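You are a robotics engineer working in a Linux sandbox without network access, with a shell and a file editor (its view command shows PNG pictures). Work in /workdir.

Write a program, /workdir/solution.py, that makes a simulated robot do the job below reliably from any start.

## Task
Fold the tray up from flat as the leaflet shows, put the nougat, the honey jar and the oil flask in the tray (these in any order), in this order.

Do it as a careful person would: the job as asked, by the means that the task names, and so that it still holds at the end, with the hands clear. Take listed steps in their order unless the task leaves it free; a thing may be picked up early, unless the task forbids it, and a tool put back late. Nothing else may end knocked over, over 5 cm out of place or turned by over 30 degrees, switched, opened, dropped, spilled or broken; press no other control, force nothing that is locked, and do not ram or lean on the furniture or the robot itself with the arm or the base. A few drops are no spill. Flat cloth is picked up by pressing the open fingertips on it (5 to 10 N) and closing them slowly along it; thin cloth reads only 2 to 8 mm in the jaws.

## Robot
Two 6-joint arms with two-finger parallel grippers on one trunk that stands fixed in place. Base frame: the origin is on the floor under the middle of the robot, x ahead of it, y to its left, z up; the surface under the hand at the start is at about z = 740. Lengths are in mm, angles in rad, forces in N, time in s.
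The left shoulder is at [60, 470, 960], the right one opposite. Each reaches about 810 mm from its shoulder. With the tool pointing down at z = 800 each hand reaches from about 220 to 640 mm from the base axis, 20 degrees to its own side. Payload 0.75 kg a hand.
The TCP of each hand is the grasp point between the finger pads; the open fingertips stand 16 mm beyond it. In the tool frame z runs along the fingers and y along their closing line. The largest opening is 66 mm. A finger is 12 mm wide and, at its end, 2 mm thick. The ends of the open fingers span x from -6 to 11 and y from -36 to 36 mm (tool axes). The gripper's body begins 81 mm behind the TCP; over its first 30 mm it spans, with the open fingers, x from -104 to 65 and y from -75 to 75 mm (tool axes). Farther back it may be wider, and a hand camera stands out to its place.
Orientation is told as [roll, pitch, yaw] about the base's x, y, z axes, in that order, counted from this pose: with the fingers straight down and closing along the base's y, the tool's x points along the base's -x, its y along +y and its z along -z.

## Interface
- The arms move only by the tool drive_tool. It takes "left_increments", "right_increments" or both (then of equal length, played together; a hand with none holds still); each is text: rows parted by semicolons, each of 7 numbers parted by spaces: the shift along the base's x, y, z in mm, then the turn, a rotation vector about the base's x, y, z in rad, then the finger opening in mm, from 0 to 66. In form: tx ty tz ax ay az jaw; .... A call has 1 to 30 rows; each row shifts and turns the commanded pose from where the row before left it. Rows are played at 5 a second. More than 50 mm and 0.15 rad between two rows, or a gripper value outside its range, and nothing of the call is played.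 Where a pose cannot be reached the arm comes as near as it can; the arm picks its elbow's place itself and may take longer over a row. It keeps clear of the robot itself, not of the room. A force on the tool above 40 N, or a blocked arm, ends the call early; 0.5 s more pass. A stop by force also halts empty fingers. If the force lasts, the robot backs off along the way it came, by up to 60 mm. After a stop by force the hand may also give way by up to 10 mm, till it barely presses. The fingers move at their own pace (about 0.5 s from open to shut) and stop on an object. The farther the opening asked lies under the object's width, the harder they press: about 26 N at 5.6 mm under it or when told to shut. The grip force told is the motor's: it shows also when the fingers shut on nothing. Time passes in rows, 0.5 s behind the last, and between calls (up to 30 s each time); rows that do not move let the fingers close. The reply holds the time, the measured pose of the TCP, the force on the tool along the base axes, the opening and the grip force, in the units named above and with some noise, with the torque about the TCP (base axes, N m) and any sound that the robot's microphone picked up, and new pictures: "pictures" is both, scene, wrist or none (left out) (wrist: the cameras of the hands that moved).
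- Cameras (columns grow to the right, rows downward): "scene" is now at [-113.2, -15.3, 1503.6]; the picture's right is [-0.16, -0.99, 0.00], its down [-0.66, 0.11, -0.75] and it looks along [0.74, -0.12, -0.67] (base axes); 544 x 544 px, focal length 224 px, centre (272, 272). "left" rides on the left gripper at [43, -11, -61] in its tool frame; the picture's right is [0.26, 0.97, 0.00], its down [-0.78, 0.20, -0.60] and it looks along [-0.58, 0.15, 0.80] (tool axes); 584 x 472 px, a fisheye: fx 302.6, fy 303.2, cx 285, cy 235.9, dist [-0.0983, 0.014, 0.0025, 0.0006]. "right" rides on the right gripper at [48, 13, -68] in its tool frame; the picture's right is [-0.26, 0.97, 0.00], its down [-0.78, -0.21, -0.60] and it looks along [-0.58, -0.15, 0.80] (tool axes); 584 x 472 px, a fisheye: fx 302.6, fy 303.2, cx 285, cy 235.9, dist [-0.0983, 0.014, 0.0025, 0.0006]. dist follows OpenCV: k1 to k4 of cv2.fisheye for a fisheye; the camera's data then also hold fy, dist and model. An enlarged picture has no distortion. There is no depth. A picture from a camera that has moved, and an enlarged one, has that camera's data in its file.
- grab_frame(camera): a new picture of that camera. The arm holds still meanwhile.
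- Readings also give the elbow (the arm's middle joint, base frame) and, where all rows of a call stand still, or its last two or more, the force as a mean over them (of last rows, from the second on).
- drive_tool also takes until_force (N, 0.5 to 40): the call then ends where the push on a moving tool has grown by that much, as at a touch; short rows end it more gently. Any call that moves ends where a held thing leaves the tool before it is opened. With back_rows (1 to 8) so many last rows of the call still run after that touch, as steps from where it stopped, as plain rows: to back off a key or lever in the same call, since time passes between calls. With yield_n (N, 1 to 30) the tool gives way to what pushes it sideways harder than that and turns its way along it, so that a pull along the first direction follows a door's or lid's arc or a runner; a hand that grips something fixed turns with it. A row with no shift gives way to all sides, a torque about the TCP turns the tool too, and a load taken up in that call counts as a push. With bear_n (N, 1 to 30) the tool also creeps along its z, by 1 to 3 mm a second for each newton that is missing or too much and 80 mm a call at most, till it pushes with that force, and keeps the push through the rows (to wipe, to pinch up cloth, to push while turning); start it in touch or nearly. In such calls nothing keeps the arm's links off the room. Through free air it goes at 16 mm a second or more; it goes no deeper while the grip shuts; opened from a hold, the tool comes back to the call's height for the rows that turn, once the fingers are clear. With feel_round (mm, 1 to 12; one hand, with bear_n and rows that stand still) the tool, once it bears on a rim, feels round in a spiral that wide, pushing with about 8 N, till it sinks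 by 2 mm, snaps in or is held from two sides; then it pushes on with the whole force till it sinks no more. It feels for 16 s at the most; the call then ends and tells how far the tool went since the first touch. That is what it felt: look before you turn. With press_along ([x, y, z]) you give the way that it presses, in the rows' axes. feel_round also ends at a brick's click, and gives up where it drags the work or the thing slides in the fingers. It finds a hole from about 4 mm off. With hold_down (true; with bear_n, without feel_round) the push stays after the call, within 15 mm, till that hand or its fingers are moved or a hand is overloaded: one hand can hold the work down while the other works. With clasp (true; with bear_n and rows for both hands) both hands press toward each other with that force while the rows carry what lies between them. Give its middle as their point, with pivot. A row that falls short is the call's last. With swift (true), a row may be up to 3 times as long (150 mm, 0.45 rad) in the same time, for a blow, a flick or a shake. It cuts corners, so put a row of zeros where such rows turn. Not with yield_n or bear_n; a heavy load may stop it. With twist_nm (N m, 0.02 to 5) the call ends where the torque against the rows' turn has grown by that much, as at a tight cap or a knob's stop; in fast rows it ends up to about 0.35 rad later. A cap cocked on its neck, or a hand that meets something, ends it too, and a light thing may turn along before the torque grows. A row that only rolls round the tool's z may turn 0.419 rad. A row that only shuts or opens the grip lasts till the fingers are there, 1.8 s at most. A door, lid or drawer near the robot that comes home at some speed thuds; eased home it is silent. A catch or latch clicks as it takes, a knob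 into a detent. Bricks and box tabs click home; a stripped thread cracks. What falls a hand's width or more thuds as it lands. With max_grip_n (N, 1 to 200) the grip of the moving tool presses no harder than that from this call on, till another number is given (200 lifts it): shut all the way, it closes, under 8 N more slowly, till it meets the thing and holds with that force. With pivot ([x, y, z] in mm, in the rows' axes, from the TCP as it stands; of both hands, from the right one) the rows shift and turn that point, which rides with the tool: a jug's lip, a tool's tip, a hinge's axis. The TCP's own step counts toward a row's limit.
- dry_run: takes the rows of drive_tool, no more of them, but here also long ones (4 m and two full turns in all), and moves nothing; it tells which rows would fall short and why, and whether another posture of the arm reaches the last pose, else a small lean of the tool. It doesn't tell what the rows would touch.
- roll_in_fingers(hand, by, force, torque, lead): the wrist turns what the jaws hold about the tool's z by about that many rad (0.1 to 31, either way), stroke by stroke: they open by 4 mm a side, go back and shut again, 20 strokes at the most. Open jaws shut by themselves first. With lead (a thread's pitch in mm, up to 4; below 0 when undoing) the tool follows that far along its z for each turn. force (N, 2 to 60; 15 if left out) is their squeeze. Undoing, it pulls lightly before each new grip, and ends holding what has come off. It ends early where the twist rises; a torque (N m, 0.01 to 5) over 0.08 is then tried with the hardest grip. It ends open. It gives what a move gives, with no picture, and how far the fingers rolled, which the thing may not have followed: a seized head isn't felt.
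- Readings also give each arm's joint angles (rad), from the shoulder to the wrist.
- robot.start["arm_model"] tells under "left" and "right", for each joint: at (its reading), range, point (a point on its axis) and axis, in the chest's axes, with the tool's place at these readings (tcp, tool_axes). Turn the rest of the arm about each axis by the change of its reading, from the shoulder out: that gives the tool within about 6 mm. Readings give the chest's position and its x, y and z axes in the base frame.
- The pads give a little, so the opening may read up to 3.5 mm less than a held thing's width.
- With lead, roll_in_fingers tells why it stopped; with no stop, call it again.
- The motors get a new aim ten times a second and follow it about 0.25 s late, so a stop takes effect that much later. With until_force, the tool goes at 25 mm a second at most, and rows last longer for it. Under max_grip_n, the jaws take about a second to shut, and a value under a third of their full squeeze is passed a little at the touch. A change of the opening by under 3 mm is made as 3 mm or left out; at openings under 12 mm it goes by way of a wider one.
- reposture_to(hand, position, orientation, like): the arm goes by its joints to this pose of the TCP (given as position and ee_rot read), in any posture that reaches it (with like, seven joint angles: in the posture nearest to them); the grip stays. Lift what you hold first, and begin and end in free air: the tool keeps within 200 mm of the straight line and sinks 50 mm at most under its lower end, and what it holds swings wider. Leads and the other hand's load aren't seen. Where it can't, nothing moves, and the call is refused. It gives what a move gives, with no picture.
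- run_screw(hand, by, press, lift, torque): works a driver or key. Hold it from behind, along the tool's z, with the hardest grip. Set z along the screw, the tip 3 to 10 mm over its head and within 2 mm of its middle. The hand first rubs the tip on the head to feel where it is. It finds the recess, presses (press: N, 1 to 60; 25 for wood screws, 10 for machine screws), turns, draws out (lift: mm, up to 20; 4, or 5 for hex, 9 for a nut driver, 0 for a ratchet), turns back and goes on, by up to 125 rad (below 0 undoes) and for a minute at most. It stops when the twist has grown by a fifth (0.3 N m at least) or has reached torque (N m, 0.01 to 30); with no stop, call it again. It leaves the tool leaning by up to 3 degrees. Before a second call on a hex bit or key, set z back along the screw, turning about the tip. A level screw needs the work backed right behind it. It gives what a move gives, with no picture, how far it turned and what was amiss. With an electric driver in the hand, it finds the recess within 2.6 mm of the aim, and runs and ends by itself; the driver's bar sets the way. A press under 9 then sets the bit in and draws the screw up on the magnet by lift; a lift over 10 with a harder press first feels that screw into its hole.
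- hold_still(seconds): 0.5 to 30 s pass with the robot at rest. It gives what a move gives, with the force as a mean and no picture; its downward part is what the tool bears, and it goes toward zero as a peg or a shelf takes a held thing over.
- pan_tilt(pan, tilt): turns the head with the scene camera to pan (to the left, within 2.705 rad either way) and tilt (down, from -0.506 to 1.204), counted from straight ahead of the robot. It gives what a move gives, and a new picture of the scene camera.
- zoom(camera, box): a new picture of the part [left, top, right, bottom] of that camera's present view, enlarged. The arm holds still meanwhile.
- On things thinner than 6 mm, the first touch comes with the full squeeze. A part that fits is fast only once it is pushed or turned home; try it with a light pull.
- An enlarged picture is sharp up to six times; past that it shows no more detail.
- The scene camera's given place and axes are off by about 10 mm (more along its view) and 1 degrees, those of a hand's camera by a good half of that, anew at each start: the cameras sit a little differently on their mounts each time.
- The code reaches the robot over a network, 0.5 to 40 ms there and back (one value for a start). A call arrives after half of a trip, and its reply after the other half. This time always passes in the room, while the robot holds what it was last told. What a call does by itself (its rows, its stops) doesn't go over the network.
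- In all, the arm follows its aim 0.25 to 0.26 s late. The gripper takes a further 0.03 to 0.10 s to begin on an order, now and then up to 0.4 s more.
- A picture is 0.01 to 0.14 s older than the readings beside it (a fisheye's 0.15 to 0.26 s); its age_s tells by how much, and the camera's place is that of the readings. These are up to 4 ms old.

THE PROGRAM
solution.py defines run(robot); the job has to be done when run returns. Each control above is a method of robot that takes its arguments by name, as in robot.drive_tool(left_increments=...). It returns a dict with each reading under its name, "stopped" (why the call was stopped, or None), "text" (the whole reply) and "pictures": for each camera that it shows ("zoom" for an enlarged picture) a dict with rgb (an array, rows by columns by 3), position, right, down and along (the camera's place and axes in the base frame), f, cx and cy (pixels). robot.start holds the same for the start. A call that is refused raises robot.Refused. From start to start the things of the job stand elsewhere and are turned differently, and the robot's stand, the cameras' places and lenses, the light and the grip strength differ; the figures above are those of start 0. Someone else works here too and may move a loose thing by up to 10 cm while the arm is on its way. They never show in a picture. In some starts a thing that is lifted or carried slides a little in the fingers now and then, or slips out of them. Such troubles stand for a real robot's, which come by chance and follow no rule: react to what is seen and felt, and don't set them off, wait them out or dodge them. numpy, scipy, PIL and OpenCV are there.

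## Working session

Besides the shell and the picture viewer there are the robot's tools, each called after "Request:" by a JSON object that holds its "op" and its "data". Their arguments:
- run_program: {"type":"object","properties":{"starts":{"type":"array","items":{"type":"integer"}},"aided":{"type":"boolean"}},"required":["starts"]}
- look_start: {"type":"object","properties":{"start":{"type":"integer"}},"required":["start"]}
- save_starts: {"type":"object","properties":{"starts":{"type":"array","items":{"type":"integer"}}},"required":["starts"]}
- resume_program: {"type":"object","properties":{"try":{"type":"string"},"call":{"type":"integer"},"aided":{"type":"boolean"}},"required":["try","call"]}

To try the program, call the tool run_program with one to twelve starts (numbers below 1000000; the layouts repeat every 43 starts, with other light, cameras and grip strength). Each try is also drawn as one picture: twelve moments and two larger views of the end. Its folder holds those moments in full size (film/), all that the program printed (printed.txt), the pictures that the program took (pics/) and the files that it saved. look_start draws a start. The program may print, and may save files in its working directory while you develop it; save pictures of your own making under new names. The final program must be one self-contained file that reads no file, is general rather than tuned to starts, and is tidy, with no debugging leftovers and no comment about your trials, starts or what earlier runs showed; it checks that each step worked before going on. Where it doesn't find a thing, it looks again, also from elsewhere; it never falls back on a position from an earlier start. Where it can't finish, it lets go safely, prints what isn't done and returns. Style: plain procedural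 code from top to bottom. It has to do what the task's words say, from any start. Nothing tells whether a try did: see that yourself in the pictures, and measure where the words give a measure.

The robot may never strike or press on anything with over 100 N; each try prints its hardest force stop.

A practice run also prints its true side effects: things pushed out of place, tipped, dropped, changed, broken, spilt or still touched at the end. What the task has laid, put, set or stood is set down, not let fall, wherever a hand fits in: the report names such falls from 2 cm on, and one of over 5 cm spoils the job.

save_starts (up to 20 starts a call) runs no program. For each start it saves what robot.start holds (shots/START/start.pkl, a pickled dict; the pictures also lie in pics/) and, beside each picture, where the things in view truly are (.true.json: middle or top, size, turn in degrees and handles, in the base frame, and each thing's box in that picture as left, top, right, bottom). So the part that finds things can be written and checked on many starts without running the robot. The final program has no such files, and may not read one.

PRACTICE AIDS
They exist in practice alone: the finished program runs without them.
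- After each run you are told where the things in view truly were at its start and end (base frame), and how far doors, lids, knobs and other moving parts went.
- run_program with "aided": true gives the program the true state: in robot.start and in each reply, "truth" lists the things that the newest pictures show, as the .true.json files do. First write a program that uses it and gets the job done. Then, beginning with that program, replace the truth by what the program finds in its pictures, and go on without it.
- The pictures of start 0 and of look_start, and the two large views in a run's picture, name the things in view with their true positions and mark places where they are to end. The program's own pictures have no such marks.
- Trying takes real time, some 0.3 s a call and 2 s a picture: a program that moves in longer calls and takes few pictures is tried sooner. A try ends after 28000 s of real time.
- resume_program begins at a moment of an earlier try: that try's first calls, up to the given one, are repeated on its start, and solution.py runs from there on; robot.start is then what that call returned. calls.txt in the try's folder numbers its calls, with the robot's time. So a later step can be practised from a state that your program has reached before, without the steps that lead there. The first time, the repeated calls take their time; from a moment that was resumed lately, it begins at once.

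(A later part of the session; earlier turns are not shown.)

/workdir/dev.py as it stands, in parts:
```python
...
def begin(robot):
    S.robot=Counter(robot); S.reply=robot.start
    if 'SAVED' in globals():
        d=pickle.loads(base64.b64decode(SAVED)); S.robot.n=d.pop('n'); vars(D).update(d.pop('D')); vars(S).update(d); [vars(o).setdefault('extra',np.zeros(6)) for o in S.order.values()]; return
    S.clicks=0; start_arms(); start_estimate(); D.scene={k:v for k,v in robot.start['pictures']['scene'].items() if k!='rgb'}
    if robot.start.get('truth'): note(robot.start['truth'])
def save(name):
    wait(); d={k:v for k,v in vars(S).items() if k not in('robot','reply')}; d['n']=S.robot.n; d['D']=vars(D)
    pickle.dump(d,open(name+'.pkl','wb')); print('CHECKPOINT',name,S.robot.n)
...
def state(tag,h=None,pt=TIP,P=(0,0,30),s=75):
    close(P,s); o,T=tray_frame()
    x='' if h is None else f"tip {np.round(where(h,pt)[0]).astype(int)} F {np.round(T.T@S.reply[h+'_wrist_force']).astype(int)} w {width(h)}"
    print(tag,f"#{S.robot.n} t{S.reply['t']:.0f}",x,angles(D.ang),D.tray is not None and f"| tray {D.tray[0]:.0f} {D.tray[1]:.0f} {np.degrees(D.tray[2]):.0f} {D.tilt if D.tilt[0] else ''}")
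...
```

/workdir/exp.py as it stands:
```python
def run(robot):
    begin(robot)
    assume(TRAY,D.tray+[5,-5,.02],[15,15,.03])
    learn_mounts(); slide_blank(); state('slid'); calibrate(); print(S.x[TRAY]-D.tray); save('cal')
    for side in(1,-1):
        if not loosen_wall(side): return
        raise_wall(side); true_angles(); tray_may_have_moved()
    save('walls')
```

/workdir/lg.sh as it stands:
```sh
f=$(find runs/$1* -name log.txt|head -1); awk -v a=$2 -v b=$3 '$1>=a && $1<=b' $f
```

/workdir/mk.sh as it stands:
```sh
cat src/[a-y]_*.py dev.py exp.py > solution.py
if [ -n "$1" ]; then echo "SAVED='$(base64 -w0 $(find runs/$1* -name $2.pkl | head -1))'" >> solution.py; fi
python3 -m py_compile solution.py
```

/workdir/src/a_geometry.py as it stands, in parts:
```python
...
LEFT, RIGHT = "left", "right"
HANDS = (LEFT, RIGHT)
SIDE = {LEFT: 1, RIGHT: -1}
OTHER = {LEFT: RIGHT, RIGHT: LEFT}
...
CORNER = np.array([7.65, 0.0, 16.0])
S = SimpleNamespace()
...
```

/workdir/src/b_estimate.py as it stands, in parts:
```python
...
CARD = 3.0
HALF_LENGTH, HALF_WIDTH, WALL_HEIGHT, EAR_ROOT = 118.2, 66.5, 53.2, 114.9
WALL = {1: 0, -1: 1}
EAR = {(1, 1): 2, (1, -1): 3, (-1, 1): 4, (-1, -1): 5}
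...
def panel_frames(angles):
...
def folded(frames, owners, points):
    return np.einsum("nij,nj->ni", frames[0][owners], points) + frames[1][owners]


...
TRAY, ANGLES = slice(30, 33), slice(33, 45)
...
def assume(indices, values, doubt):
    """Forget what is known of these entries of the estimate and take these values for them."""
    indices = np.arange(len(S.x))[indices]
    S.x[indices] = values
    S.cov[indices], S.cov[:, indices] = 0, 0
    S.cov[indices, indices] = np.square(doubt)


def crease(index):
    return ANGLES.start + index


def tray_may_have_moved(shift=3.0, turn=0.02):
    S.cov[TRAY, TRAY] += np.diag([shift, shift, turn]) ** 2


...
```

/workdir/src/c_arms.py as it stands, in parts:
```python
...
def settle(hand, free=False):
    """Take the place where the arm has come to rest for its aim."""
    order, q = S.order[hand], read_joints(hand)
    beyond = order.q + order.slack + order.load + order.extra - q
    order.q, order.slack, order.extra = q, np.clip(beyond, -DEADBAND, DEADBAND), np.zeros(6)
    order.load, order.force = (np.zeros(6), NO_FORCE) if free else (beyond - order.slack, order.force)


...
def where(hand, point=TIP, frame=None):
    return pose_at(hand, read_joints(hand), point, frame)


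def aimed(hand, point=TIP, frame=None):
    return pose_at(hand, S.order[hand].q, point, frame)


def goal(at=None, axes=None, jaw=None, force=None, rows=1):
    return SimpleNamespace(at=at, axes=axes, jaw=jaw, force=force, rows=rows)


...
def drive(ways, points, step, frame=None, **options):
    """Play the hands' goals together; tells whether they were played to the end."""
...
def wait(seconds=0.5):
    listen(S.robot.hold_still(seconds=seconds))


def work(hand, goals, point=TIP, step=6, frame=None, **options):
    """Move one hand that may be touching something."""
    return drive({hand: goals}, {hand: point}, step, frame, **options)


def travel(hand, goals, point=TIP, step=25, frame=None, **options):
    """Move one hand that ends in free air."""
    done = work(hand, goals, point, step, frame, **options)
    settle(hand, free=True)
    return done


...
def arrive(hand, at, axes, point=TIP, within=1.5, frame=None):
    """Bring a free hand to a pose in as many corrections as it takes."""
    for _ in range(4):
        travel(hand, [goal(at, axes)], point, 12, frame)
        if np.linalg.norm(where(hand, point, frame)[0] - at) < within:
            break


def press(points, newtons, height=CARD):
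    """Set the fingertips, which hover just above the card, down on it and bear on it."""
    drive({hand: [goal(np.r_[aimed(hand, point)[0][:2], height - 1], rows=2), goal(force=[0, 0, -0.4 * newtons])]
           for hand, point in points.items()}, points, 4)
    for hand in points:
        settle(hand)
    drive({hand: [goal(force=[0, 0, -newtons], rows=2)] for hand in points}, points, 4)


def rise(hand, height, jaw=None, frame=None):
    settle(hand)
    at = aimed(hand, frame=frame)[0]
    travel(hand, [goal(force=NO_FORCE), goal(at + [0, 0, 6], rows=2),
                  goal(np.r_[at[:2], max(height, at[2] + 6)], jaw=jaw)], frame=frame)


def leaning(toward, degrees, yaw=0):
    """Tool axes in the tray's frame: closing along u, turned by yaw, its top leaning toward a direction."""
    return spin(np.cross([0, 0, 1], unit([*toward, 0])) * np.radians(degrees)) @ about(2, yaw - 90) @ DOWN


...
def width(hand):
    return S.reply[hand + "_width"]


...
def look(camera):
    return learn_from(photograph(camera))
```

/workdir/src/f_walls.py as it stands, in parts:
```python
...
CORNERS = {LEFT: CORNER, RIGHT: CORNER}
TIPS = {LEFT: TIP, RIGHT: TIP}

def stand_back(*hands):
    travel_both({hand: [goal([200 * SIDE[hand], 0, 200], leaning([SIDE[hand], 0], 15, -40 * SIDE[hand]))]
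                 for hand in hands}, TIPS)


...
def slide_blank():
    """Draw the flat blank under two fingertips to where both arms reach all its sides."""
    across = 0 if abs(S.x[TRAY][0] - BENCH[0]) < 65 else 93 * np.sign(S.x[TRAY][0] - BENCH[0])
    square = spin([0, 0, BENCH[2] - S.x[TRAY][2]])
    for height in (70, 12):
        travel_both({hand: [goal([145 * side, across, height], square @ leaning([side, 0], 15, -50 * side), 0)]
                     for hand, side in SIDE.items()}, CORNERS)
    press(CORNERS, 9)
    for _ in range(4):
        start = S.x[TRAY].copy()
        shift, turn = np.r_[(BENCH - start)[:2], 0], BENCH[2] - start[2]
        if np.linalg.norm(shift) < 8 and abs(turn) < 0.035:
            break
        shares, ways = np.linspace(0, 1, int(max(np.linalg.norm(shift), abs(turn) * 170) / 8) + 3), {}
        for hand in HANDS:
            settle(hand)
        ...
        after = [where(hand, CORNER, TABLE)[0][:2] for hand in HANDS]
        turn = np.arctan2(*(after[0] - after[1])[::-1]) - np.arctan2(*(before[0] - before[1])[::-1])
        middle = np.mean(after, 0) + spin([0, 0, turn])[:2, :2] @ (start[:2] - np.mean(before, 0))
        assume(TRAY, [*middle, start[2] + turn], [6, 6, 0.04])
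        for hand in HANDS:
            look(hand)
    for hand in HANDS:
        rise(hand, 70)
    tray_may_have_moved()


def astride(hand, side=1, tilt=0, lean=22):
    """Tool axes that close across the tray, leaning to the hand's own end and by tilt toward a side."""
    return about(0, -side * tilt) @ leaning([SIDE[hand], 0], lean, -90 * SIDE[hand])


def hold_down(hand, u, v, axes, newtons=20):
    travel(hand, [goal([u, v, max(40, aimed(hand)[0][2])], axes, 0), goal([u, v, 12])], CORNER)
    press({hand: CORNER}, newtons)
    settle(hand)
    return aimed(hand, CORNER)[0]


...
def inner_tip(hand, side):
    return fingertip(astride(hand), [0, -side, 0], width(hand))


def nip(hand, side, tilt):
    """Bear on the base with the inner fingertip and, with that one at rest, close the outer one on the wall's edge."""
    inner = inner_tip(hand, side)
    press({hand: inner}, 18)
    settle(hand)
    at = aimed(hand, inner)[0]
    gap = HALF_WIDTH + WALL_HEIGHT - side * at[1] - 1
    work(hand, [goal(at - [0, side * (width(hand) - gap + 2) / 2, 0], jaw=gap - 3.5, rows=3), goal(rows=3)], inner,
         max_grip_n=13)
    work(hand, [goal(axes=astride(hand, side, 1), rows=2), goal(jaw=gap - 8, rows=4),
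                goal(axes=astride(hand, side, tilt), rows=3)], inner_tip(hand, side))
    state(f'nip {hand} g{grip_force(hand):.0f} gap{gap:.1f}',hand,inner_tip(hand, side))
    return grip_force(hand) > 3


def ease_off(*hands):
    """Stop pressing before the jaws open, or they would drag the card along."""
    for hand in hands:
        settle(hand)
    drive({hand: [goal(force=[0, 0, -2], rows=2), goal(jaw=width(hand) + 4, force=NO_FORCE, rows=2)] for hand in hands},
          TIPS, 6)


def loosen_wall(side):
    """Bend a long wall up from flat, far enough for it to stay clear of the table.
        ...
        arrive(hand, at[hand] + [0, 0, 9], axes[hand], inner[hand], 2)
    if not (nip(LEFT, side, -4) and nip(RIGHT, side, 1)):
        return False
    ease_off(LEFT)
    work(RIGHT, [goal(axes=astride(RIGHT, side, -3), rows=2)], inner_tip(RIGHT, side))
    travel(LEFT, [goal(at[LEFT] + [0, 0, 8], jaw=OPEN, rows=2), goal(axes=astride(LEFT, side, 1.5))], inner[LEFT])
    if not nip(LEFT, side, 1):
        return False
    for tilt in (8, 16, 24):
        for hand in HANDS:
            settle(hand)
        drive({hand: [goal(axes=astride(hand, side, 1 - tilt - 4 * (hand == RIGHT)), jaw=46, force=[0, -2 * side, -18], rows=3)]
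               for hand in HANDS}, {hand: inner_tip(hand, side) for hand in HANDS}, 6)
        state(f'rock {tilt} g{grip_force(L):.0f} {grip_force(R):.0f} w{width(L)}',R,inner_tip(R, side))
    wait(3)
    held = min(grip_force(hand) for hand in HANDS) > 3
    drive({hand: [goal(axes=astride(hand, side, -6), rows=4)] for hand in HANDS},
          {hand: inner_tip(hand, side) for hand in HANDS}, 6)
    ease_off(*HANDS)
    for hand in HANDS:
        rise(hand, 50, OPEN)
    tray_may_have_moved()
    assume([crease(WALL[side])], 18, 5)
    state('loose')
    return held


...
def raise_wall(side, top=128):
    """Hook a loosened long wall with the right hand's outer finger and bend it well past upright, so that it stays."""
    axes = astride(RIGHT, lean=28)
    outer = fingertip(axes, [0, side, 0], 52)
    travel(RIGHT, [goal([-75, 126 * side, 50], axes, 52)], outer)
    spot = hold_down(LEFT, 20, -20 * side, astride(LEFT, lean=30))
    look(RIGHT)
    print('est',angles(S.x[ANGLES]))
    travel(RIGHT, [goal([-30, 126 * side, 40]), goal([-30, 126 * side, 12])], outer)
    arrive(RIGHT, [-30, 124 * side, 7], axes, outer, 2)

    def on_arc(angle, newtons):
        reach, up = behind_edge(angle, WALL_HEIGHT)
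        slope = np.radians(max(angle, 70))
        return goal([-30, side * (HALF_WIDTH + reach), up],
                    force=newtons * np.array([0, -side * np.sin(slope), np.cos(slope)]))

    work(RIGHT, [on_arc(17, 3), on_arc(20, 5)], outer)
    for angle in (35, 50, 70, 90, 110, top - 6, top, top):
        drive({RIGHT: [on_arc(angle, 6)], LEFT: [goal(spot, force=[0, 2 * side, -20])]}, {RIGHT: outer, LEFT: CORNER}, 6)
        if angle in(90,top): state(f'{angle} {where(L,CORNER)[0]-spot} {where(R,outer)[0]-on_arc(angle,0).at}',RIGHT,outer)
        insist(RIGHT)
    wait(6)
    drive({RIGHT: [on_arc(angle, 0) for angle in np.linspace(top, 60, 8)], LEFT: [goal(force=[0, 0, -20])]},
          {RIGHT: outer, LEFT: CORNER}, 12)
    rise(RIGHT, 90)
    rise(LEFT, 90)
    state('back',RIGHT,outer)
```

```bash
cd /workdir; python3 - <<'E'
s=open('src/c_arms.py').read()
a=s.index('def press(points'); b=s.index('def rise(')
s=s[:a]+'''def bearing(hand, newtons, across=0.0):
    """The force to ask for next, so that the hand comes to read this much push on the table."""
    missing = np.clip(newtons - S.reply[hand + "_wrist_force"][2], -8, 8)
    return np.array([0, across, np.clip(S.order[hand].force[2] - 0.8 * missing, -45, -2)])


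def bear(points, newtons):
    for _ in range(4):
        if all(abs(newtons - S.reply[hand + "_wrist_force"][2]) < 2.5 for hand in points):
            break
        drive({hand: [goal(force=bearing(hand, newtons))] for hand in points}, points, 4)


def press(points, newtons, height=CARD):
    """Set the fingertips, which hover just above the card, down on it and bear on it."""
    drive({hand: [goal(np.r_[aimed(hand, point)[0][:2], height - 1], rows=2), goal(force=[0, 0, -0.3 * newtons])]
           for hand, point in points.items()}, points, 4)
    for hand in points:
        settle(hand)
    bear(points, newtons)


'''+s[b:]
open('src/c_arms.py','w').write(s)
s=open('src/f_walls.py').read()
s=s.replace("press(CORNERS, 9)","press(CORNERS, 14)").replace("newtons=20):","newtons=FIRM):").replace("TIPS = {","FIRM = 26\nTIPS = {")
a=s.index('    press({hand: inner}, 18)'); b=s.index("    state(f'nip")
s=s[:a]+'''    press({hand: inner}, FIRM)
    settle(hand)
    at = aimed(hand, inner)[0]
    gap = HALF_WIDTH + WALL_HEIGHT - side * at[1] - 1
    work(hand, [goal(at - [0, side * (width(hand) - gap) / 2, 0], jaw=gap - 1, rows=3), goal()], inner, max_grip_n=13)
    bear({hand: inner}, FIRM)
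    work(hand, [goal(axes=astride(hand, side, 1), jaw=gap - 4.5, rows=3)], inner_tip(hand, side))
    bear({hand: inner_tip(hand, side)}, FIRM)
    work(hand, [goal(jaw=gap - 8, rows=3), goal(axes=astride(hand, side, tilt), rows=3)], inner_tip(hand, side))
    bear({hand: inner_tip(hand, side)}, FIRM)
'''+s[b:]
s=s.replace("for tilt in (8, 16, 24):","for tilt in (4, 8, 12, 16, 20, 24):").replace("force=[0, -2 * side, -18], rows=3)]","force=bearing(hand, FIRM, -2 * side), rows=2)]")
s=s.replace("        state(f'rock","        if tilt%8==0: state(f'rock")
s=s.replace("LEFT: [goal(spot, force=[0, 2 * side, -20])]}","LEFT: [goal(spot, force=bearing(LEFT, FIRM, 2 * side))]}").replace("LEFT: [goal(force=[0, 0, -20])]}","LEFT: [goal(force=bearing(LEFT, FIRM))]}")
s=s.replace("        if angle in(90,top): state(f'{angle} {where(L,CORNER)[0]-spot} {where(R,outer)[0]-on_arc(angle,0).at}',RIGHT,outer)\n","").replace("    wait(6)\n","    wait(6); state('top',RIGHT,outer)\n")
open('src/f_walls.py','w').write(s)
E
sh mk.sh
```

```text
(no output)
```

Request:
{"op": "run_program", "data": {"starts": [14,6,28], "aided": true}}

```text
start 14: the program ran to its end; ended at 267 s after 225 calls; force stops 0; side effects: none; picture: runs/041_start14/film.png
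truly, at the start (base frame, mm): tray middle [375.0, 17.0, 741.0], turned -72.0 degrees; nougat middle [591.0, 193.0, 756.0], turned -134.0 degrees; tray inside top [379.0, 18.0, 743.0], turned -72.0 degrees; honey jar middle [378.0, 412.0, 772.0], turned -175.0 degrees; oil flask middle [362.0, -396.0, 803.0], turned -42.0 degrees; tray front wall middle [287.0, -12.0, 741.0], turned to 0.0 degrees (shut 90.0, open 0.0); tray right front ear middle [333.0, -149.0, 741.0], turned to 0.0 degrees (shut 90.0, open 0.0); tray left wall top middle [321.0, 183.0, 741.0], turned to 0.0 degrees (shut 90.0, open 0.0); tray left inner wall middle [312.0, 211.0, 741.0], turned to 0.0 degrees (shut 90.0, open 0.0); tray left outer wall middle [330.0, 155.0, 741.0], turned to 0.0 degrees (shut 90.0, open 0.0); tray left front ear middle [243.0, 126.0, 741.0], turned to 0.0 degrees (shut 90.0, open 0.0); tray right outer wall middle [421.0, -121.0, 741.0], turned to 0.0 degrees (shut 90.0, open 0.0); tray right wall top middle [430.0, -149.0, 741.0], turned to 0.0 degrees (shut 90.0, open 0.0); tray left back ear middle [418.0, 183.0, 741.0], turned to 0.0 degrees (shut 90.0, open 0.0); tray right inner wall middle [439.0, -177.0, 741.0], turned to 0.0 degrees (shut 90.0, open 0.0); tray right back ear middle [508.0, -92.0, 741.0], turned to 0.0 degrees (shut 90.0, open 0.0)
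truly, at the end (base frame, mm): tray middle [372.0, 10.0, 741.0], turned -91.0 degrees; nougat middle [591.0, 193.0, 756.0], turned -134.0 degrees; tray inside top [376.0, 10.0, 743.0], turned -91.0 degrees; honey jar middle [378.0, 412.0, 772.0], turned -175.0 degrees; oil flask middle [362.0, -396.0, 803.0], turned -42.0 degrees; tray back wall middle [464.0, 9.0, 750.0], turned to 19.7 degrees (shut 90.0, open 0.0); tray front wall middle [298.0, 12.0, 767.0], turned to 73.1 degrees (shut 90.0, open 0.0); tray right back ear middle [459.0, -136.0, 750.0], turned to 0.0 degrees (shut 90.0, open 0.0); tray left front ear middle [301.0, 156.0, 766.0], turned to 0.0 degrees (shut 90.0, open 0.0); tray left outer wall middle [375.0, 155.0, 742.0], turned to 0.2 degrees (shut 90.0, open 0.0); tray right outer wall middle [369.0, -135.0, 742.0], turned to 0.2 degrees (shut 90.0, open 0.0); tray right wall top middle [369.0, -164.0, 742.0], turned to 0.1 degrees (shut 90.0, open 0.0); tray left back ear middle [465.0, 153.0, 750.0], turned to 0.0 degrees (shut 90.0, open 0.0); tray left wall top middle [376.0, 185.0, 742.0], turned to 0.2 degrees (shut 90.0, open 0.0); tray right front ear middle [295.0, -133.0, 766.0], turned to 0.0 degrees (shut 90.0, open 0.0); tray right inner wall middle [368.0, -194.0, 742.0], turned to -0.0 degrees (shut 90.0, open 0.0)
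truly, parts that move: tray front wall turns from 90 (shut) to 0 (open) degrees: 0 at the start, 0 to 129.1 on the way, 73.1 at the end; tray right front ear turns from 90 (shut) to 0 (open) degrees: 0 at the start, 0 to 0 on the way, 0 at the end; tray left wall top turns from 90 (shut) to 0 (open) degrees: 0 at the start, 0 to 0.2 on the way, 0.2 at the end; tray left inner wall turns from 90 (shut) to 0 (open) degrees: 0 at the start, 0 to 0 on the way, 0 at the end; tray left outer wall turns from 90 (shut) to 0 (open) degrees: 0 at the start, 0 to 0.3 on the way, 0.2 at the end; tray left front ear turns from 90 (shut) to 0 (open) degrees: 0 at the start, 0 to 0 on the way, 0 at the end; tray right outer wall turns from 90 (shut) to 0 (open) degrees: 0 at the start, 0 to 0.2 on the way, 0.2 at the end; tray right wall top turns from 90 (shut) to 0 (open) degrees: 0 at the start, 0 to 0.1 on the way, 0.1 at the end
slid #26 t27   | tray 389 0 92 
[-3.2 -1.9 -0. ]
CHECKPOINT cal 57
nip left g13 gap63.1 #74 t77 tip [76 59  3] F [ 6  5 25] w 61.2 N=8 | tray 387 1 92 
nip right g13 gap61.0 #83 t90 tip [-76  59   2] F [-4  2 25] w 60.3 N=8 | tray 387 0 92 
nip left g13 gap60.8 #95 t106 tip [75 59  3] F [-1  0 25] w 59.9 N=12 | tray 387 1 92 
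rock 8 g13 12 w57.5 #98 t109 tip [-76  68   3] F [-5  6 25] w 51.1 N=20 | tray 387 1 92 
rock 16 g9 13 w51.4 #101 t112 tip [-76  68   3] F [-1  5 27] w 50.3 N=28 | tray 387 1 92 
rock 24 g10 10 w49.1 #104 t114 tip [-76  69   3] F [ 0  3 26] w 49.4 N=34 | tray 387 1 92 
loose #110 t124  N=16 | tray 387 1 92 
est N=16
top #133 t152 tip [-31  43  35] F [ 3  1 -1] w 52.6 N=126 | tray 388 3 92 
back #137 t158 tip [-33  95  82] F [ 1  0 -5] w 51.9 N=73 | tray 388 4 93 
nip left g13 gap58.5 #158 t182 tip [ 74 -63   3] F [-6 -9 27] w 56.7 N=73 F=7 | tray 389 4 92 
nip right g14 gap62.3 #169 t197 tip [-74 -56   2] F [  8 -11  27] w 62.7 N=73 F=8 | tray 389 4 92 
nip left g14 gap59.3 #183 t215 tip [ 74 -60   3] F [-1  0 27] w 58.8 N=73 F=13 | tray 388 4 92 
rock 8 g11 13 w58.1 #186 t218 tip [-74 -56   3] F [ 10 -14  24] w 61.6 N=73 F=22 | tray 388 4 92 
rock 16 g12 13 w49.7 #189 t221 tip [-75 -56   3] F [ 10 -13  26] w 60.2 N=73 F=31 | tray 388 4 92 
rock 24 g12 12 w48.2 #192 t224 tip [-78 -62   4] F [ 10 -14  26] w 52.1 N=73 F=40 | tray 386 5 91 
loose #198 t233  N=73 F=19 | tray 379 5 90 
est N=73 F=20
top #220 t260 tip [-31 -42  37] F [ 4 -4 -3] w 52.1 N=73 F=20 | tray 373 9 89 
back #224 t266 tip [-30 -96  79] F [ 2 -1 -4] w 52.1 N=73 F=20 | tray 372 10 89 
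CHECKPOINT walls 225

start 6: the program ran to its end; ended at 278 s after 227 calls; force stops 1, the hardest at 40 N; side effects: none; picture: runs/041_start6/film.png
truly, at the start (base frame, mm): tray middle [332.0, -6.0, 741.0], turned -112.0 degrees; nougat middle [577.0, 190.0, 756.0], turned -21.0 degrees; tray inside top [336.0, -7.0, 743.0], turned -112.0 degrees; honey jar middle [469.0, 453.0, 772.0], turned -178.0 degrees; oil flask middle [419.0, -311.0, 803.0], turned -144.0 degrees; tray right back ear middle [365.0, -174.0, 741.0], turned to 0.0 degrees (shut 90.0, open 0.0); tray right outer wall middle [279.0, -141.0, 741.0], turned to 0.0 degrees (shut 90.0, open 0.0); tray back wall middle [419.0, -40.0, 741.0], turned to 0.0 degrees (shut 90.0, open 0.0); tray right wall top middle [268.0, -169.0, 741.0], turned to 0.0 degrees (shut 90.0, open 0.0); tray right inner wall middle [257.0, -196.0, 741.0], turned to 0.0 degrees (shut 90.0, open 0.0); tray left front ear middle [300.0, 162.0, 741.0], turned to 0.0 degrees (shut 90.0, open 0.0); tray left outer wall middle [386.0, 129.0, 741.0], turned to 0.0 degrees (shut 90.0, open 0.0); tray left wall top middle [397.0, 157.0, 741.0], turned to 0.0 degrees (shut 90.0, open 0.0); tray right front ear middle [194.0, -107.0, 741.0], turned to 0.0 degrees (shut 90.0, open 0.0); tray left inner wall middle [407.0, 184.0, 741.0], turned to 0.0 degrees (shut 90.0, open 0.0); tray front wall middle [246.0, 28.0, 741.0], turned to 0.0 degrees (shut 90.0, open 0.0)
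truly, at the end (base frame, mm): tray middle [377.0, 8.0, 741.0], turned -94.0 degrees; nougat middle [577.0, 190.0, 756.0], turned -21.0 degrees; tray inside top [381.0, 7.0, 743.0], turned -94.0 degrees; honey jar middle [469.0, 453.0, 772.0], turned -178.0 degrees; oil flask middle [419.0, -311.0, 803.0], turned -144.0 degrees; tray back wall middle [466.0, 1.0, 755.0], turned to 31.2 degrees (shut 90.0, open 0.0); tray front wall middle [304.0, 13.0, 767.0], turned to 75.3 degrees (shut 90.0, open 0.0); tray right back ear middle [455.0, -143.0, 755.0], turned to 0.0 degrees (shut 90.0, open 0.0); tray left front ear middle [314.0, 157.0, 766.0], turned to 0.0 degrees (shut 90.0, open 0.0); tray left outer wall middle [387.0, 152.0, 742.0], turned to 0.3 degrees (shut 90.0, open 0.0); tray right outer wall middle [367.0, -137.0, 742.0], turned to 0.1 degrees (shut 90.0, open 0.0); tray left back ear middle [475.0, 146.0, 755.0], turned to 0.0 degrees (shut 90.0, open 0.0); tray left wall top middle [389.0, 182.0, 742.0], turned to 0.1 degrees (shut 90.0, open 0.0); tray right front ear middle [294.0, -131.0, 766.0], turned to 0.0 degrees (shut 90.0, open 0.0); tray right wall top middle [365.0, -167.0, 742.0], turned to 0.3 degrees (shut 90.0, open 0.0); tray left inner wall middle [391.0, 211.0, 742.0], turned to -0.0 degrees (shut 90.0, open 0.0)
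truly, parts that move: tray right back ear turns from 90 (shut) to 0 (open) degrees: 0 at the start, 0 to 0 on the way, 0 at the end; tray right outer wall turns from 90 (shut) to 0 (open) degrees: 0 at the start, 0 to 0.1 on the way, 0.1 at the end; tray back wall turns from 90 (shut) to 0 (open) degrees: 0 at the start, 0 to 66.9 on the way, 31.2 at the end; tray right wall top turns from 90 (shut) to 0 (open) degrees: 0 at the start, 0 to 0.3 on the way, 0.3 at the end; tray right inner wall turns from 90 (shut) to 0 (open) degrees: 0 at the start, 0 to 0 on the way, -0 at the end; tray left front ear turns from 90 (shut) to 0 (open) degrees: 0 at the start, 0 to 0 on the way, 0 at the end; tray left outer wall turns from 90 (shut) to 0 (open) degrees: 0 at the start, 0 to 0.7 on the way, 0.3 at the end; tray left wall top turns from 90 (shut) to 0 (open) degrees: 0 at the start, 0 to 0.1 on the way, 0.1 at the end
slid #34 t34   | tray 388 6 87 
[-2.3  2.1 -0. ]
CHECKPOINT cal 65
nip left g11 gap62.9 #84 t87 tip [76 58  2] F [ 0  4 26] w 61.6 N=7 | tray 386 7 87 
nip right g10 gap61.1 #92 t100 tip [-74  58   3] F [-11   5  24] w 62.0 N=8 | tray 386 7 86 
nip left g10 gap63.6 #106 t119 tip [77 56  2] F [-1  1 26] w 62.0 N=13 | tray 386 7 87 
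rock 8 g11 11 w60.0 #109 t122 tip [-73  58   3] F [-7  5 24] w 60.8 N=22 | tray 386 8 87 
rock 16 g11 9 w59.2 #112 t125 tip [-74  66   3] F [-8  8 27] w 51.6 N=31 | tray 386 8 87 
rock 24 g11 11 w58.0 #115 t128 tip [-73  68   4] F [-3  3 23] w 49.2 N=39 | tray 386 8 87 
loose #121 t138  N=19 | tray 387 6 86 
est N=19
top #142 t164 tip [-33  40  35] F [5 0 0] w 52.8 N=130 | tray 388 5 86 
back #146 t170 tip [-27  91  83] F [ 0  1 -4] w 52.4 N=76 | tray 387 6 86 
nip left g11 gap61.0 #164 t193 tip [ 78 -59   2] F [ -7 -12  25] w 59.6 N=76 F=7 | tray 387 7 86 
nip right g12 gap60.3 #174 t207 tip [-75 -59   3] F [ 9 -7 26] w 60.0 N=76 F=8 | tray 387 7 86 
nip left g12 gap59.7 #187 t225 tip [ 75 -59   2] F [-1 -1 26] w 58.4 N=76 F=13 | tray 387 7 86 
rock 8 g12 11 w57.6 #190 t228 tip [-76 -58   3] F [ 8 -9 29] w 59.2 N=76 F=22 | tray 387 7 86 
rock 16 g11 11 w56.8 #193 t232 tip [-76 -59   3] F [  7 -10  28] w 56.8 N=76 F=32 | tray 387 7 86 
rock 24 g11 8 w55.6 #196 t235 tip [-79 -66   4] F [ 9 -8 27] w 48.8 N=76 F=40 | tray 386 7 86 
  # 198 stopped stopped in row 3 (left hand): the force on the tool passed its limit at 40 N (the readings
loose #202 t244  N=76 F=19 | tray 381 6 87 
est N=76 F=20
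top #222 t271 tip [-29 -42  38] F [-2  2  0] w 51.2 N=75 F=31 | tray 377 7 86 
back #226 t277 tip [-29 -96  83] F [ 3 -2 -4] w 51.2 N=75 F=31 | tray 377 8 86 
CHECKPOINT walls 227

start 28: the program ran to its end; ended at 258 s after 210 calls; force stops 1, the hardest at 40 N; side effects: none; picture: runs/041_start28/film.png
truly, at the start (base frame, mm): tray middle [329.0, 79.0, 741.0], turned -91.0 degrees; nougat middle [564.0, 247.0, 756.0], turned 10.0 degrees; tray inside top [333.0, 79.0, 743.0], turned -91.0 degrees; honey jar middle [412.0, 411.0, 772.0], turned 133.0 degrees; oil flask middle [317.0, -404.0, 803.0], turned 87.0 degrees; tray right outer wall middle [327.0, -66.0, 741.0], turned to 0.0 degrees (shut 90.0, open 0.0); tray right wall top middle [327.0, -96.0, 741.0], turned to 0.0 degrees (shut 90.0, open 0.0); tray left outer wall middle [330.0, 224.0, 741.0], turned to 0.0 degrees (shut 90.0, open 0.0); tray right inner wall middle [326.0, -125.0, 741.0], turned to 0.0 degrees (shut 90.0, open 0.0); tray left wall top middle [330.0, 254.0, 741.0], turned to 0.0 degrees (shut 90.0, open 0.0); tray left back ear middle [422.0, 222.0, 741.0], turned to 0.0 degrees (shut 90.0, open 0.0); tray right back ear middle [419.0, -66.0, 741.0], turned to 0.0 degrees (shut 90.0, open 0.0); tray left inner wall middle [331.0, 283.0, 741.0], turned to 0.0 degrees (shut 90.0, open 0.0); tray right front ear middle [235.0, -65.0, 741.0], turned to 0.0 degrees (shut 90.0, open 0.0); tray left front ear middle [238.0, 224.0, 741.0], turned to 0.0 degrees (shut 90.0, open 0.0); tray back wall middle [422.0, 78.0, 741.0], turned to 0.0 degrees (shut 90.0, open 0.0)
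truly, at the end (base frame, mm): tray middle [372.0, 9.0, 741.0], turned -92.0 degrees; nougat middle [564.0, 247.0, 756.0], turned 10.0 degrees; tray inside top [376.0, 9.0, 743.0], turned -92.0 degrees; honey jar middle [412.0, 411.0, 772.0], turned 133.0 degrees; oil flask middle [317.0, -404.0, 803.0], turned 87.0 degrees; tray back wall middle [461.0, 6.0, 754.0], turned to 28.3 degrees (shut 90.0, open 0.0); tray front wall middle [298.0, 12.0, 767.0], turned to 74.4 degrees (shut 90.0, open 0.0); tray right back ear middle [455.0, -139.0, 753.0], turned to 0.0 degrees (shut 90.0, open 0.0); tray left front ear middle [304.0, 156.0, 766.0], turned to 0.0 degrees (shut 90.0, open 0.0); tray left outer wall middle [377.0, 154.0, 742.0], turned to 0.3 degrees (shut 90.0, open 0.0); tray right outer wall middle [366.0, -136.0, 742.0], turned to 0.3 degrees (shut 90.0, open 0.0); tray left back ear middle [466.0, 150.0, 753.0], turned to 0.0 degrees (shut 90.0, open 0.0); tray left wall top middle [378.0, 184.0, 742.0], turned to 0.2 degrees (shut 90.0, open 0.0); tray right front ear middle [293.0, -133.0, 766.0], turned to -0.1 degrees (shut 90.0, open 0.0); tray right wall top middle [365.0, -166.0, 742.0], turned to 0.1 degrees (shut 90.0, open 0.0); tray right inner wall middle [364.0, -195.0, 742.0], turned to -0.0 degrees (shut 90.0, open 0.0)
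truly, parts that move: tray right outer wall turns from 90 (shut) to 0 (open) degrees: 0 at the start, 0 to 0.6 on the way, 0.3 at the end; tray right wall top turns from 90 (shut) to 0 (open) degrees: 0 at the start, 0 to 0.1 on the way, 0.1 at the end; tray left outer wall turns from 90 (shut) to 0 (open) degrees: 0 at the start, 0 to 0.8 on the way, 0.3 at the end; tray right inner wall turns from 90 (shut) to 0 (open) degrees: 0 at the start, 0 to 0 on the way, -0 at the end; tray left wall top turns from 90 (shut) to 0 (open) degrees: 0 at the start, 0 to 0.2 on the way, 0.2 at the end; tray left back ear turns from 90 (shut) to 0 (open) degrees: 0 at the start, 0 to 0 on the way, 0 at the end; tray right back ear turns from 90 (shut) to 0 (open) degrees: 0 at the start, 0 to 0 on the way, 0 at the end; tray left inner wall turns from 90 (shut) to 0 (open) degrees: 0 at the start, 0 to 0 on the way, -0 at the end
slid #18 t22   | tray 383 7 89 
[ 3.7 -2.5 -0. ]
CHECKPOINT cal 49
nip left g11 gap63.6 #64 t70 tip [75 57  2] F [ 4  6 26] w 62.2 N=8 | tray 381 7 89 
nip right g13 gap62.0 #73 t84 tip [-76  57   2] F [-7  4 28] w 61.8 N=9 | tray 382 7 89 
nip left g12 gap62.0 #86 t102 tip [76 57  2] F [ 3  3 26] w 60.7 N=14 | tray 382 7 89 
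rock 8 g10 11 w59.9 #89 t104 tip [-75  59   2] F [-6  6 27] w 58.5 N=23 | tray 382 7 89 
rock 16 g12 11 w58.8 #92 t107 tip [-75  67   3] F [-7  7 27] w 50.3 N=32 | tray 382 7 89 
rock 24 g8 11 w57.0 #95 t110 tip [-75  68   3] F [-6  5 26] w 48.8 N=42 | tray 382 7 89 
loose #101 t120  N=20 | tray 382 6 88 
est N=20
top #123 t146 tip [-30  41  35] F [ 6  1 -1] w 51.4 N=128 | tray 383 5 88 
back #127 t152 tip [-28  91  85] F [-1  0 -4] w 51.1 N=75 | tray 383 5 88 
nip left g12 gap61.3 #146 t174 tip [ 77 -60   3] F [-6 -9 26] w 59.9 N=75 F=7 | tray 385 5 88 
nip right g12 gap59.8 #157 t189 tip [-73 -59   2] F [ 5 -7 28] w 60.7 N=75 F=7 | tray 385 5 88 
nip left g13 gap59.6 #170 t206 tip [ 75 -59   3] F [ -7 -10  27] w 59.2 N=75 F=12 | tray 385 5 88 
rock 8 g11 12 w58.5 #173 t209 tip [-73 -59   3] F [  7 -10  25] w 59.6 N=75 F=21 | tray 384 5 88 
rock 16 g11 12 w57.7 #176 t212 tip [-75 -62   3] F [ 7 -9 26] w 55.9 N=75 F=31 | tray 384 5 88 
rock 24 g13 12 w56.6 #179 t216 tip [-76 -67   3] F [ 9 -8 29] w 49.2 N=75 F=40 | tray 384 5 88 
  # 181 stopped stopped in row 3 (left hand): the force on the tool passed its limit at 40 N (the readings
loose #185 t224  N=74 F=19 | tray 378 5 89 
est N=75 F=19
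top #205 t251 tip [-31 -41  37] F [ 4 -4 -2] w 51.1 N=74 F=28 | tray 373 8 88 
back #209 t257 tip [-28 -95  84] F [ 1 -1 -4] w 51.1 N=74 F=28 | tray 372 9 88 
CHECKPOINT walls 210
```

```bash
cd /workdir; sh lg.sh 041_start6 194 226 | cut -c1-150;  sh lg.sh 041_start14 191 220 | grep -v 'raise_wall l' | cut -c1-150; ls runs/041_start14/pics | grep png | tail -12 | tr '\n' ' '
```

```text
194 loosen_wall l n2 aim 75 -59 2 err -0.2 0.7 -0.1 rot 0.5 0.5 1.0 F -0 2 -34 | -5 -10 29 jaw 46 56.0 11 
194 loosen_wall r n2 aim -76 -59 3 err -2.9 -3.3 -0.5 rot -1.1 0.1 1.6 F -0 2 -30 | 8 -9 18 jaw 46 49.2 9 
195 loosen_wall l n2 aim 75 -59 2 err 0.1 -0.1 -0.1 rot 1.0 0.6 0.9 F -0 2 -32 | -6 -10 26 jaw 46 55.6 11 
195 loosen_wall r n2 aim -79 -66 4 err 0.3 0.2 -0.4 rot -0.5 -0.2 1.3 F -0 2 -36 | 9 -8 27 jaw 46 48.8 8 
198 loosen_wall l n4 aim 75 -59 3 err 1.0 -2.2 2.0 rot -14.9 0.1 0.3 F -0 2 -32 | -3 -4 -0 jaw 46 59.2 0 STOP
198 loosen_wall r n5 aim -79 -66 4 err -0.3 -0.4 1.1 rot -19.7 -0.6 0.7 F -0 2 -36 | 4 -2 -1 jaw 46 47.2 4 STOP
199 ease_off l n4 aim 71 -87 16 err 0.2 -0.2 0.3 rot 0.0 0.1 -0.0 F 0 0 0 | 1 2 2 jaw 63 63.2 0 
199 ease_off r n4 aim -75 -88 18 err -0.7 0.9 -0.4 rot -0.2 0.5 0.5 F 0 0 0 | -1 1 -0 jaw 51 50.8 0 
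200 rise l n5 aim 71 -87 50 err 0.8 4.4 -6.3 rot 0.6 -0.6 0.0 F 0 0 0 | 0 0 -4 jaw 66 66.0 0 
201 rise r n5 aim -75 -87 50 err -1.9 3.5 -7.8 rot 0.6 1.1 0.5 F 0 0 0 | 0 -2 -4 jaw 66 65.6 0 
203 raise_wall r n6 aim -75 -126 50 err 1.1 -0.1 3.6 rot -0.6 -0.1 -0.4 F 0 0 0 | -5 5 1 jaw 52 53.6 0 
204 hold_down l n7 aim 20 20 12 err -2.9 -1.8 7.0 rot -0.7 0.7 0.2 F 0 0 0 | 2 2 2 jaw 0 26.0 0 
205 hold_down l n6 aim 17 18 2 err -0.9 -1.7 0.6 rot -0.3 0.3 0.8 F 0 0 -8 | 5 2 15 jaw 0 0.0 17 
206 bear l n1 aim 16 16 3 err -0.1 -0.2 -0.2 rot -0.1 0.0 0.5 F 0 0 -14 | 1 -1 21 jaw 0 0.0 17 
207 bear l n1 aim 16 16 3 err -0.1 -0.1 -0.2 rot -0.2 0.1 0.2 F 0 0 -18 | 1 -2 24 jaw 0 0.0 17 
210 raise_wall r n4 aim -30 -126 12 err -0.4 2.7 -0.4 rot 0.2 0.2 0.1 F 0 0 0 | -5 5 2 jaw 52 53.6 0 
211 raise_wall r n1 aim -30 -124 7 err 0.7 -0.9 -0.2 rot 0.0 -0.2 -0.0 F 0 0 0 | -5 5 2 jaw 52 53.6 0 
212 raise_wall r n3 aim -30 -116 8 err 1.8 1.3 -2.9 rot 0.3 -0.1 0.2 F 0 5 2 | 4 -7 -3 jaw 52 52.0 2 
213 raise_wall r n3 aim -30 -110 21 err 2.0 2.6 -6.0 rot 0.8 0.3 -0.1 F -0 6 2 | 7 -11 -6 jaw 52 52.0 2 
213 raise_wall l n1 aim 16 16 2 err 3.4 -2.4 0.3 rot -0.4 -0.1 0.7 F 0 -2 -20 | -4 -3 15 jaw 0 0.0 16 
214 raise_wall r n3 aim -30 -101 31 err 1.8 5.2 -4.2 rot 0.4 0.4 0.4 F -0 6 2 | 8 -11 -9 jaw 52 52.0 2 
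214 raise_wall l n1 aim 16 16 2 err 3.7 -1.6 0.3 rot -0.7 0.1 1.0 F 0 -2 -26 | -4 -4 20 jaw 0 0.0 17 
215 raise_wall r n3 aim -30 -85 41 err 1.9 1.0 1.1 rot -0.3 -0.3 0.4 F -0 6 2 | 8 -10 -7 jaw 52 52.0 2 
215 raise_wall l n1 aim 16 16 2 err 3.9 -1.2 0.2 rot -0.4 -0.0 1.3 F 0 -2 -31 | -4 -2 24 jaw 0 0.0 17 
216 raise_wall r n3 aim -30 -68 45 err 7.2 11.3 2.5 rot 0.3 -0.1 1.2 F -0 6 0 | 6 -6 -3 jaw 52 51.2 0 
216 raise_wall l n1 aim 16 16 2 err 3.9 -1.3 0.2 rot -0.5 -0.0 1.2 F 0 -2 -32 | -6 -4 24 jaw 0 0.0 17 
217 raise_wall r n2 aim -30 -53 43 err -3.9 -2.0 -2.8 rot 0.3 0.0 -0.3 F -0 6 -2 | 6 -4 -3 jaw 52 51.2 0 
217 raise_wall l n1 aim 16 16 2 err 4.0 -1.3 0.2 rot -0.6 -0.1 1.1 F 0 -2 -34 | -7 -4 28 jaw 0 0.0 17 
218 raise_wall r n2 aim -30 -45 39 err -0.3 0.3 -2.1 rot 0.0 0.5 -0.0 F -0 5 -3 | 5 -5 -3 jaw 52 51.2 0 
218 raise_wall l n1 aim 16 16 2 err 3.9 -1.2 0.2 rot -0.6 -0.1 1.1 F 0 -2 -32 | -2 -2 25 jaw 0 0.0 16 
219 raise_wall r n1 aim -30 -41 36 err -2.4 -2.0 0.4 rot 0.1 0.1 -0.0 F -0 5 -4 | 6 -6 -4 jaw 52 51.2 0 
219 raise_wall l n1 aim 16 16 2 err 3.9 -1.2 0.2 rot -0.6 -0.1 1.1 F 0 -2 -33 | -2 -1 26 jaw 0 0.0 17 
220 raise_wall r n1 aim -30 -41 36 err 0.5 -0.7 1.1 rot -0.4 -0.2 -0.1 F -0 5 -4 | -2 2 1 jaw 52 51.2 0 
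220 raise_wall l n1 aim 16 16 2 err 3.9 -1.2 0.2 rot -0.5 -0.1 1.1 F 0 -2 -33 | -2 1 26 jaw 0 0.0 16 
223 raise_wall r n8 aim -30 -94 37 err 0.3 -0.8 1.0 rot -0.2 -0.5 -0.2 F 0 0 0 | -5 6 0 jaw 52 51.2 0 
223 raise_wall l n1 aim 16 16 2 err 4.0 -1.2 0.2 rot -0.5 -0.3 1.0 F 0 0 -30 | -2 -2 24 jaw 0 0.0 17 
224 rise r n5 aim -26 -68 90 err 1.6 -0.9 -5.9 rot 0.4 0.1 0.0 F 0 0 0 | 1 0 -4 jaw 52 51.2 0 
225 rise l n7 aim 16 15 90 err -1.6 3.0 -5.7 rot 0.3 -0.7 0.4 F 0 0 0 | 1 0 -4 jaw 0 0.0 16 
191 loosen_wall l n2 aim 75 -67 3 err -0.5 0.7 0.2 rot 0.8 0.3 0.7 F -0 2 -32 | -9 -11 23 jaw 46 48.2 12 
191 loosen_wall r n2 aim -75 -56 3 err -3.1 -2.3 -0.7 rot -0.6 0.5 1.3 F -0 2 -35 | 10 -14 26 jaw 46 52.1 12 
194 loosen_wall l n4 aim 75 -68 3 err -0.6 2.4 -0.1 rot 0.4 0.1 0.4 F -0 2 -32 | 3 3 32 jaw 46 48.1 11 
194 loosen_wall r n5 aim -75 -60 5 err -4.4 -0.2 -1.3 rot 0.1 0.4 -0.3 F -0 2 -35 | -2 0 30 jaw 46 46.9 6 
195 ease_off l n4 aim 70 -90 7 err 0.7 -0.6 0.0 rot 0.3 -0.1 0.1 F 0 0 0 | 0 -0 6 jaw 52 51.9 0 
195 ease_off r n4 aim -75 -86 8 err -0.7 1.4 -0.3 rot 0.4 0.2 -0.0 F 0 0 0 | -1 0 4 jaw 51 51.2 2 
196 rise l n5 aim 70 -90 50 err 0.7 0.7 -8.0 rot 0.3 -0.2 -0.1 F 0 0 0 | 0 -0 -3 jaw 66 65.8 0 
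197 rise r n5 aim -75 -84 50 err 1.2 -0.2 -4.6 rot 0.5 0.4 0.1 F 0 0 0 | 2 -2 -4 jaw 66 66.0 0 
199 raise_wall r n2 aim -75 -126 50 err 1.2 -4.2 9.3 rot -0.9 -0.3 -0.5 F 0 0 0 | -3 8 1 jaw 52 52.1 0 
200 hold_down l n7 aim 20 20 12 err -3.0 -1.2 7.3 rot -0.5 0.5 0.2 F 0 0 0 | 2 2 2 jaw 0 0.0 0 
201 hold_down l n6 aim 17 19 2 err 0.0 -0.8 1.0 rot -0.2 -0.2 0.1 F 0 0 -8 | 6 5 12 jaw 0 0.0 0 
202 bear l n1 aim 17 18 3 err 0.1 0.1 -0.1 rot -0.0 -0.1 -0.0 F 0 0 -14 | -5 -2 15 jaw 0 0.0 0 
203 bear l n1 aim 17 18 3 err 0.2 0.1 -0.1 rot -0.1 -0.1 0.0 F 0 0 -21 | -3 -3 20 jaw 0 0.0 0 
204 bear l n1 aim 17 18 3 err 0.2 0.1 -0.2 rot -0.1 -0.1 0.0 F 0 0 -25 | -3 -2 24 jaw 0 0.0 0 
205 bear l n1 aim 17 18 3 err 0.2 0.0 -0.2 rot -0.2 -0.0 0.0 F 0 0 -27 | -5 -5 30 jaw 0 0.0 0 
208 raise_wall r n4 aim -30 -126 12 err 3.7 1.8 4.2 rot -0.2 -0.6 0.6 F 0 0 0 | -4 5 2 jaw 52 52.1 0 
209 raise_wall r n1 aim -30 -124 7 err 0.2 -0.3 0.9 rot -0.1 0.1 0.2 F 0 0 0 | -4 4 2 jaw 52 52.1 0 
210 raise_wall r n3 aim -30 -116 8 err 1.4 1.0 -2.3 rot 0.0 -0.1 0.0 F 0 5 2 | 7 -12 -4 jaw 52 53.0 2 
211 raise_wall r n3 aim -30 -110 21 err 1.7 4.1 -6.4 rot 0.6 0.1 -0.2 F 0 6 2 | 7 -11 -5 jaw 52 52.9 2 
212 raise_wall r n3 aim -30 -101 31 err -0.1 1.8 -2.6 rot 0.3 0.4 0.2 F 0 6 2 | 7 -12 -6 jaw 52 52.9 2 
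213 raise_wall r n4 aim -30 -85 41 err 12.9 13.0 2.5 rot 0.1 -0.2 2.1 F 0 6 2 | 6 -7 -4 jaw 52 52.1 0 
214 raise_wall r n3 aim -30 -68 45 err -1.0 0.6 -3.1 rot 0.1 0.2 -0.4 F -0 6 0 | 8 -6 -4 jaw 52 52.1 0 
215 raise_wall r n3 aim -30 -53 43 err -2.8 -0.7 -2.1 rot 0.6 0.3 -0.0 F 0 6 -2 | 6 -7 -3 jaw 52 52.1 0 
216 raise_wall r n2 aim -30 -45 39 err -1.4 1.2 -1.7 rot 0.0 0.0 -0.0 F -0 5 -3 | 6 -6 -4 jaw 52 52.1 0 
217 raise_wall r n1 aim -30 -41 36 err -1.2 -1.3 0.1 rot 0.2 0.3 -0.4 F 0 5 -4 | 6 -6 -3 jaw 52 52.1 0 
218 raise_wall r n1 aim -30 -41 36 err -0.8 -0.8 -0.4 rot -0.2 -0.1 0.0 F 0 5 -4 | 5 -6 -4 jaw 52 52.1 0 
164_left.png 166_right.png 184_zoom.png 196_zoom.png 211_zoom.png 214_zoom.png 218_zoom.png 221_zoom.png 228_zoom.png 237_right.png 252_zoom.png 256_zoom.png 
```

```bash
cd /workdir; python3 - <<'E'
s=open('src/f_walls.py').read()
a=s.index("    drive({hand: [goal(axes=astride(hand, side, -6)"); b=s.index("    ease_off(*HANDS)")
s=s[:a]+s[b:]
s=s.replace('''    spot = hold_down(LEFT, 20, -20 * side, astride(LEFT, lean=30))
    look(RIGHT)
    print('est',angles(S.x[ANGLES]))
''','''    look(RIGHT)
    hold_down(LEFT, 20, -20 * side, astride(LEFT, lean=30))
    look(RIGHT)
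''')
s=s.replace("goal(spot, force=bearing(LEFT, FIRM, 2 * side))","goal(force=bearing(LEFT, FIRM, 4 * side))").replace("    return aimed(hand, CORNER)[0]\n","")
s=s.replace("[-30, 124 * side, 7]","[-30, 124 * side, 5]").replace("    tray_may_have_moved()\n    assume([crease(WALL[side])], 18, 5)","    tray_may_have_moved(5)\n    assume([crease(WALL[side])], 18, 5)")
s=s.replace("    state(f'nip","    if 0: state(f'nip").replace("if tilt%8==0","if tilt==24")
s=s.replace("    state('back',RIGHT,outer)\n","    assume([crease(WALL[side])], 72, 8)\n    tray_may_have_moved()\n    state('back',RIGHT,outer)\n")
open('src/f_walls.py','w').write(s)
E
cat > src/g_ends.py <<'E'


# ---------------------------------------------------------------- the ears and the ends

SHANK = np.array([2.0, 0.0, 4.0])


def hold_base(hand, u, lean, newtons=18):
    """Hold the tray by its base, from above its walls."""
    axes = leaning([SIDE[hand], 0], lean)
    travel(hand, [goal([u, 0, 100], axes, 0)], CORNER)
    hold_down(hand, u, 0, axes, newtons)


def behind_ear(end, side, angle, clear=9):
    angles = S.x[ANGLES].copy()
    angles[EAR[end, side]] = angle
    return folded(panel_frames(angles), [EAR[end, side]], np.array([[150 * end, 113 * side, -clear]]))[0]


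def fold_ear(hand, side, top=150):
    """Sweep an ear round with the shut fingers, far enough for it to spring back to square."""
    end, axes = SIDE[hand], leaning([SIDE[hand], 0], 15, -40 * SIDE[hand])
    start = behind_ear(end, side, S.x[ANGLES][EAR[end, side]], 17)
    travel(hand, [goal([*start[:2], 105], axes, 0)], SHANK)
    look(hand)
    first = S.x[ANGLES][EAR[end, side]]
    start = behind_ear(end, side, first, 17)
    arrive(hand, start + [0, 0, 30], axes, SHANK, 3)
    arrive(hand, start, axes, SHANK, 3)
    work(hand, [goal(behind_ear(end, side, angle)) for angle in np.linspace(first, top, 12)], SHANK, 8)
    arrive(hand, behind_ear(end, side, top), axes, SHANK, 2)
    wait(5); state('ear',hand,SHANK)
    travel(hand, [goal(behind_ear(end, side, angle)) for angle in np.linspace(top, 65, 6)], SHANK, 12)
    rise(hand, 100)
    assume([crease(EAR[end, side])], 88, 10)
    state('ear done')
E
cat > exp.py <<'E'
def run(robot):
    begin(robot)
    for side in(1,-1):
        if not loosen_wall(side): return
        raise_wall(side)
    save('walls')
    for hand in HANDS:
        stand_back(hand)
        hold_base(OTHER[hand],-10*SIDE[hand],20)
        for side in(1,-1): fold_ear(hand,side)
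        rise(OTHER[hand],100)
    print(angles(S.x[ANGLES]))
    save('ears')
E
sh mk.sh 041_start14 cal
```

```text
(no output)
```

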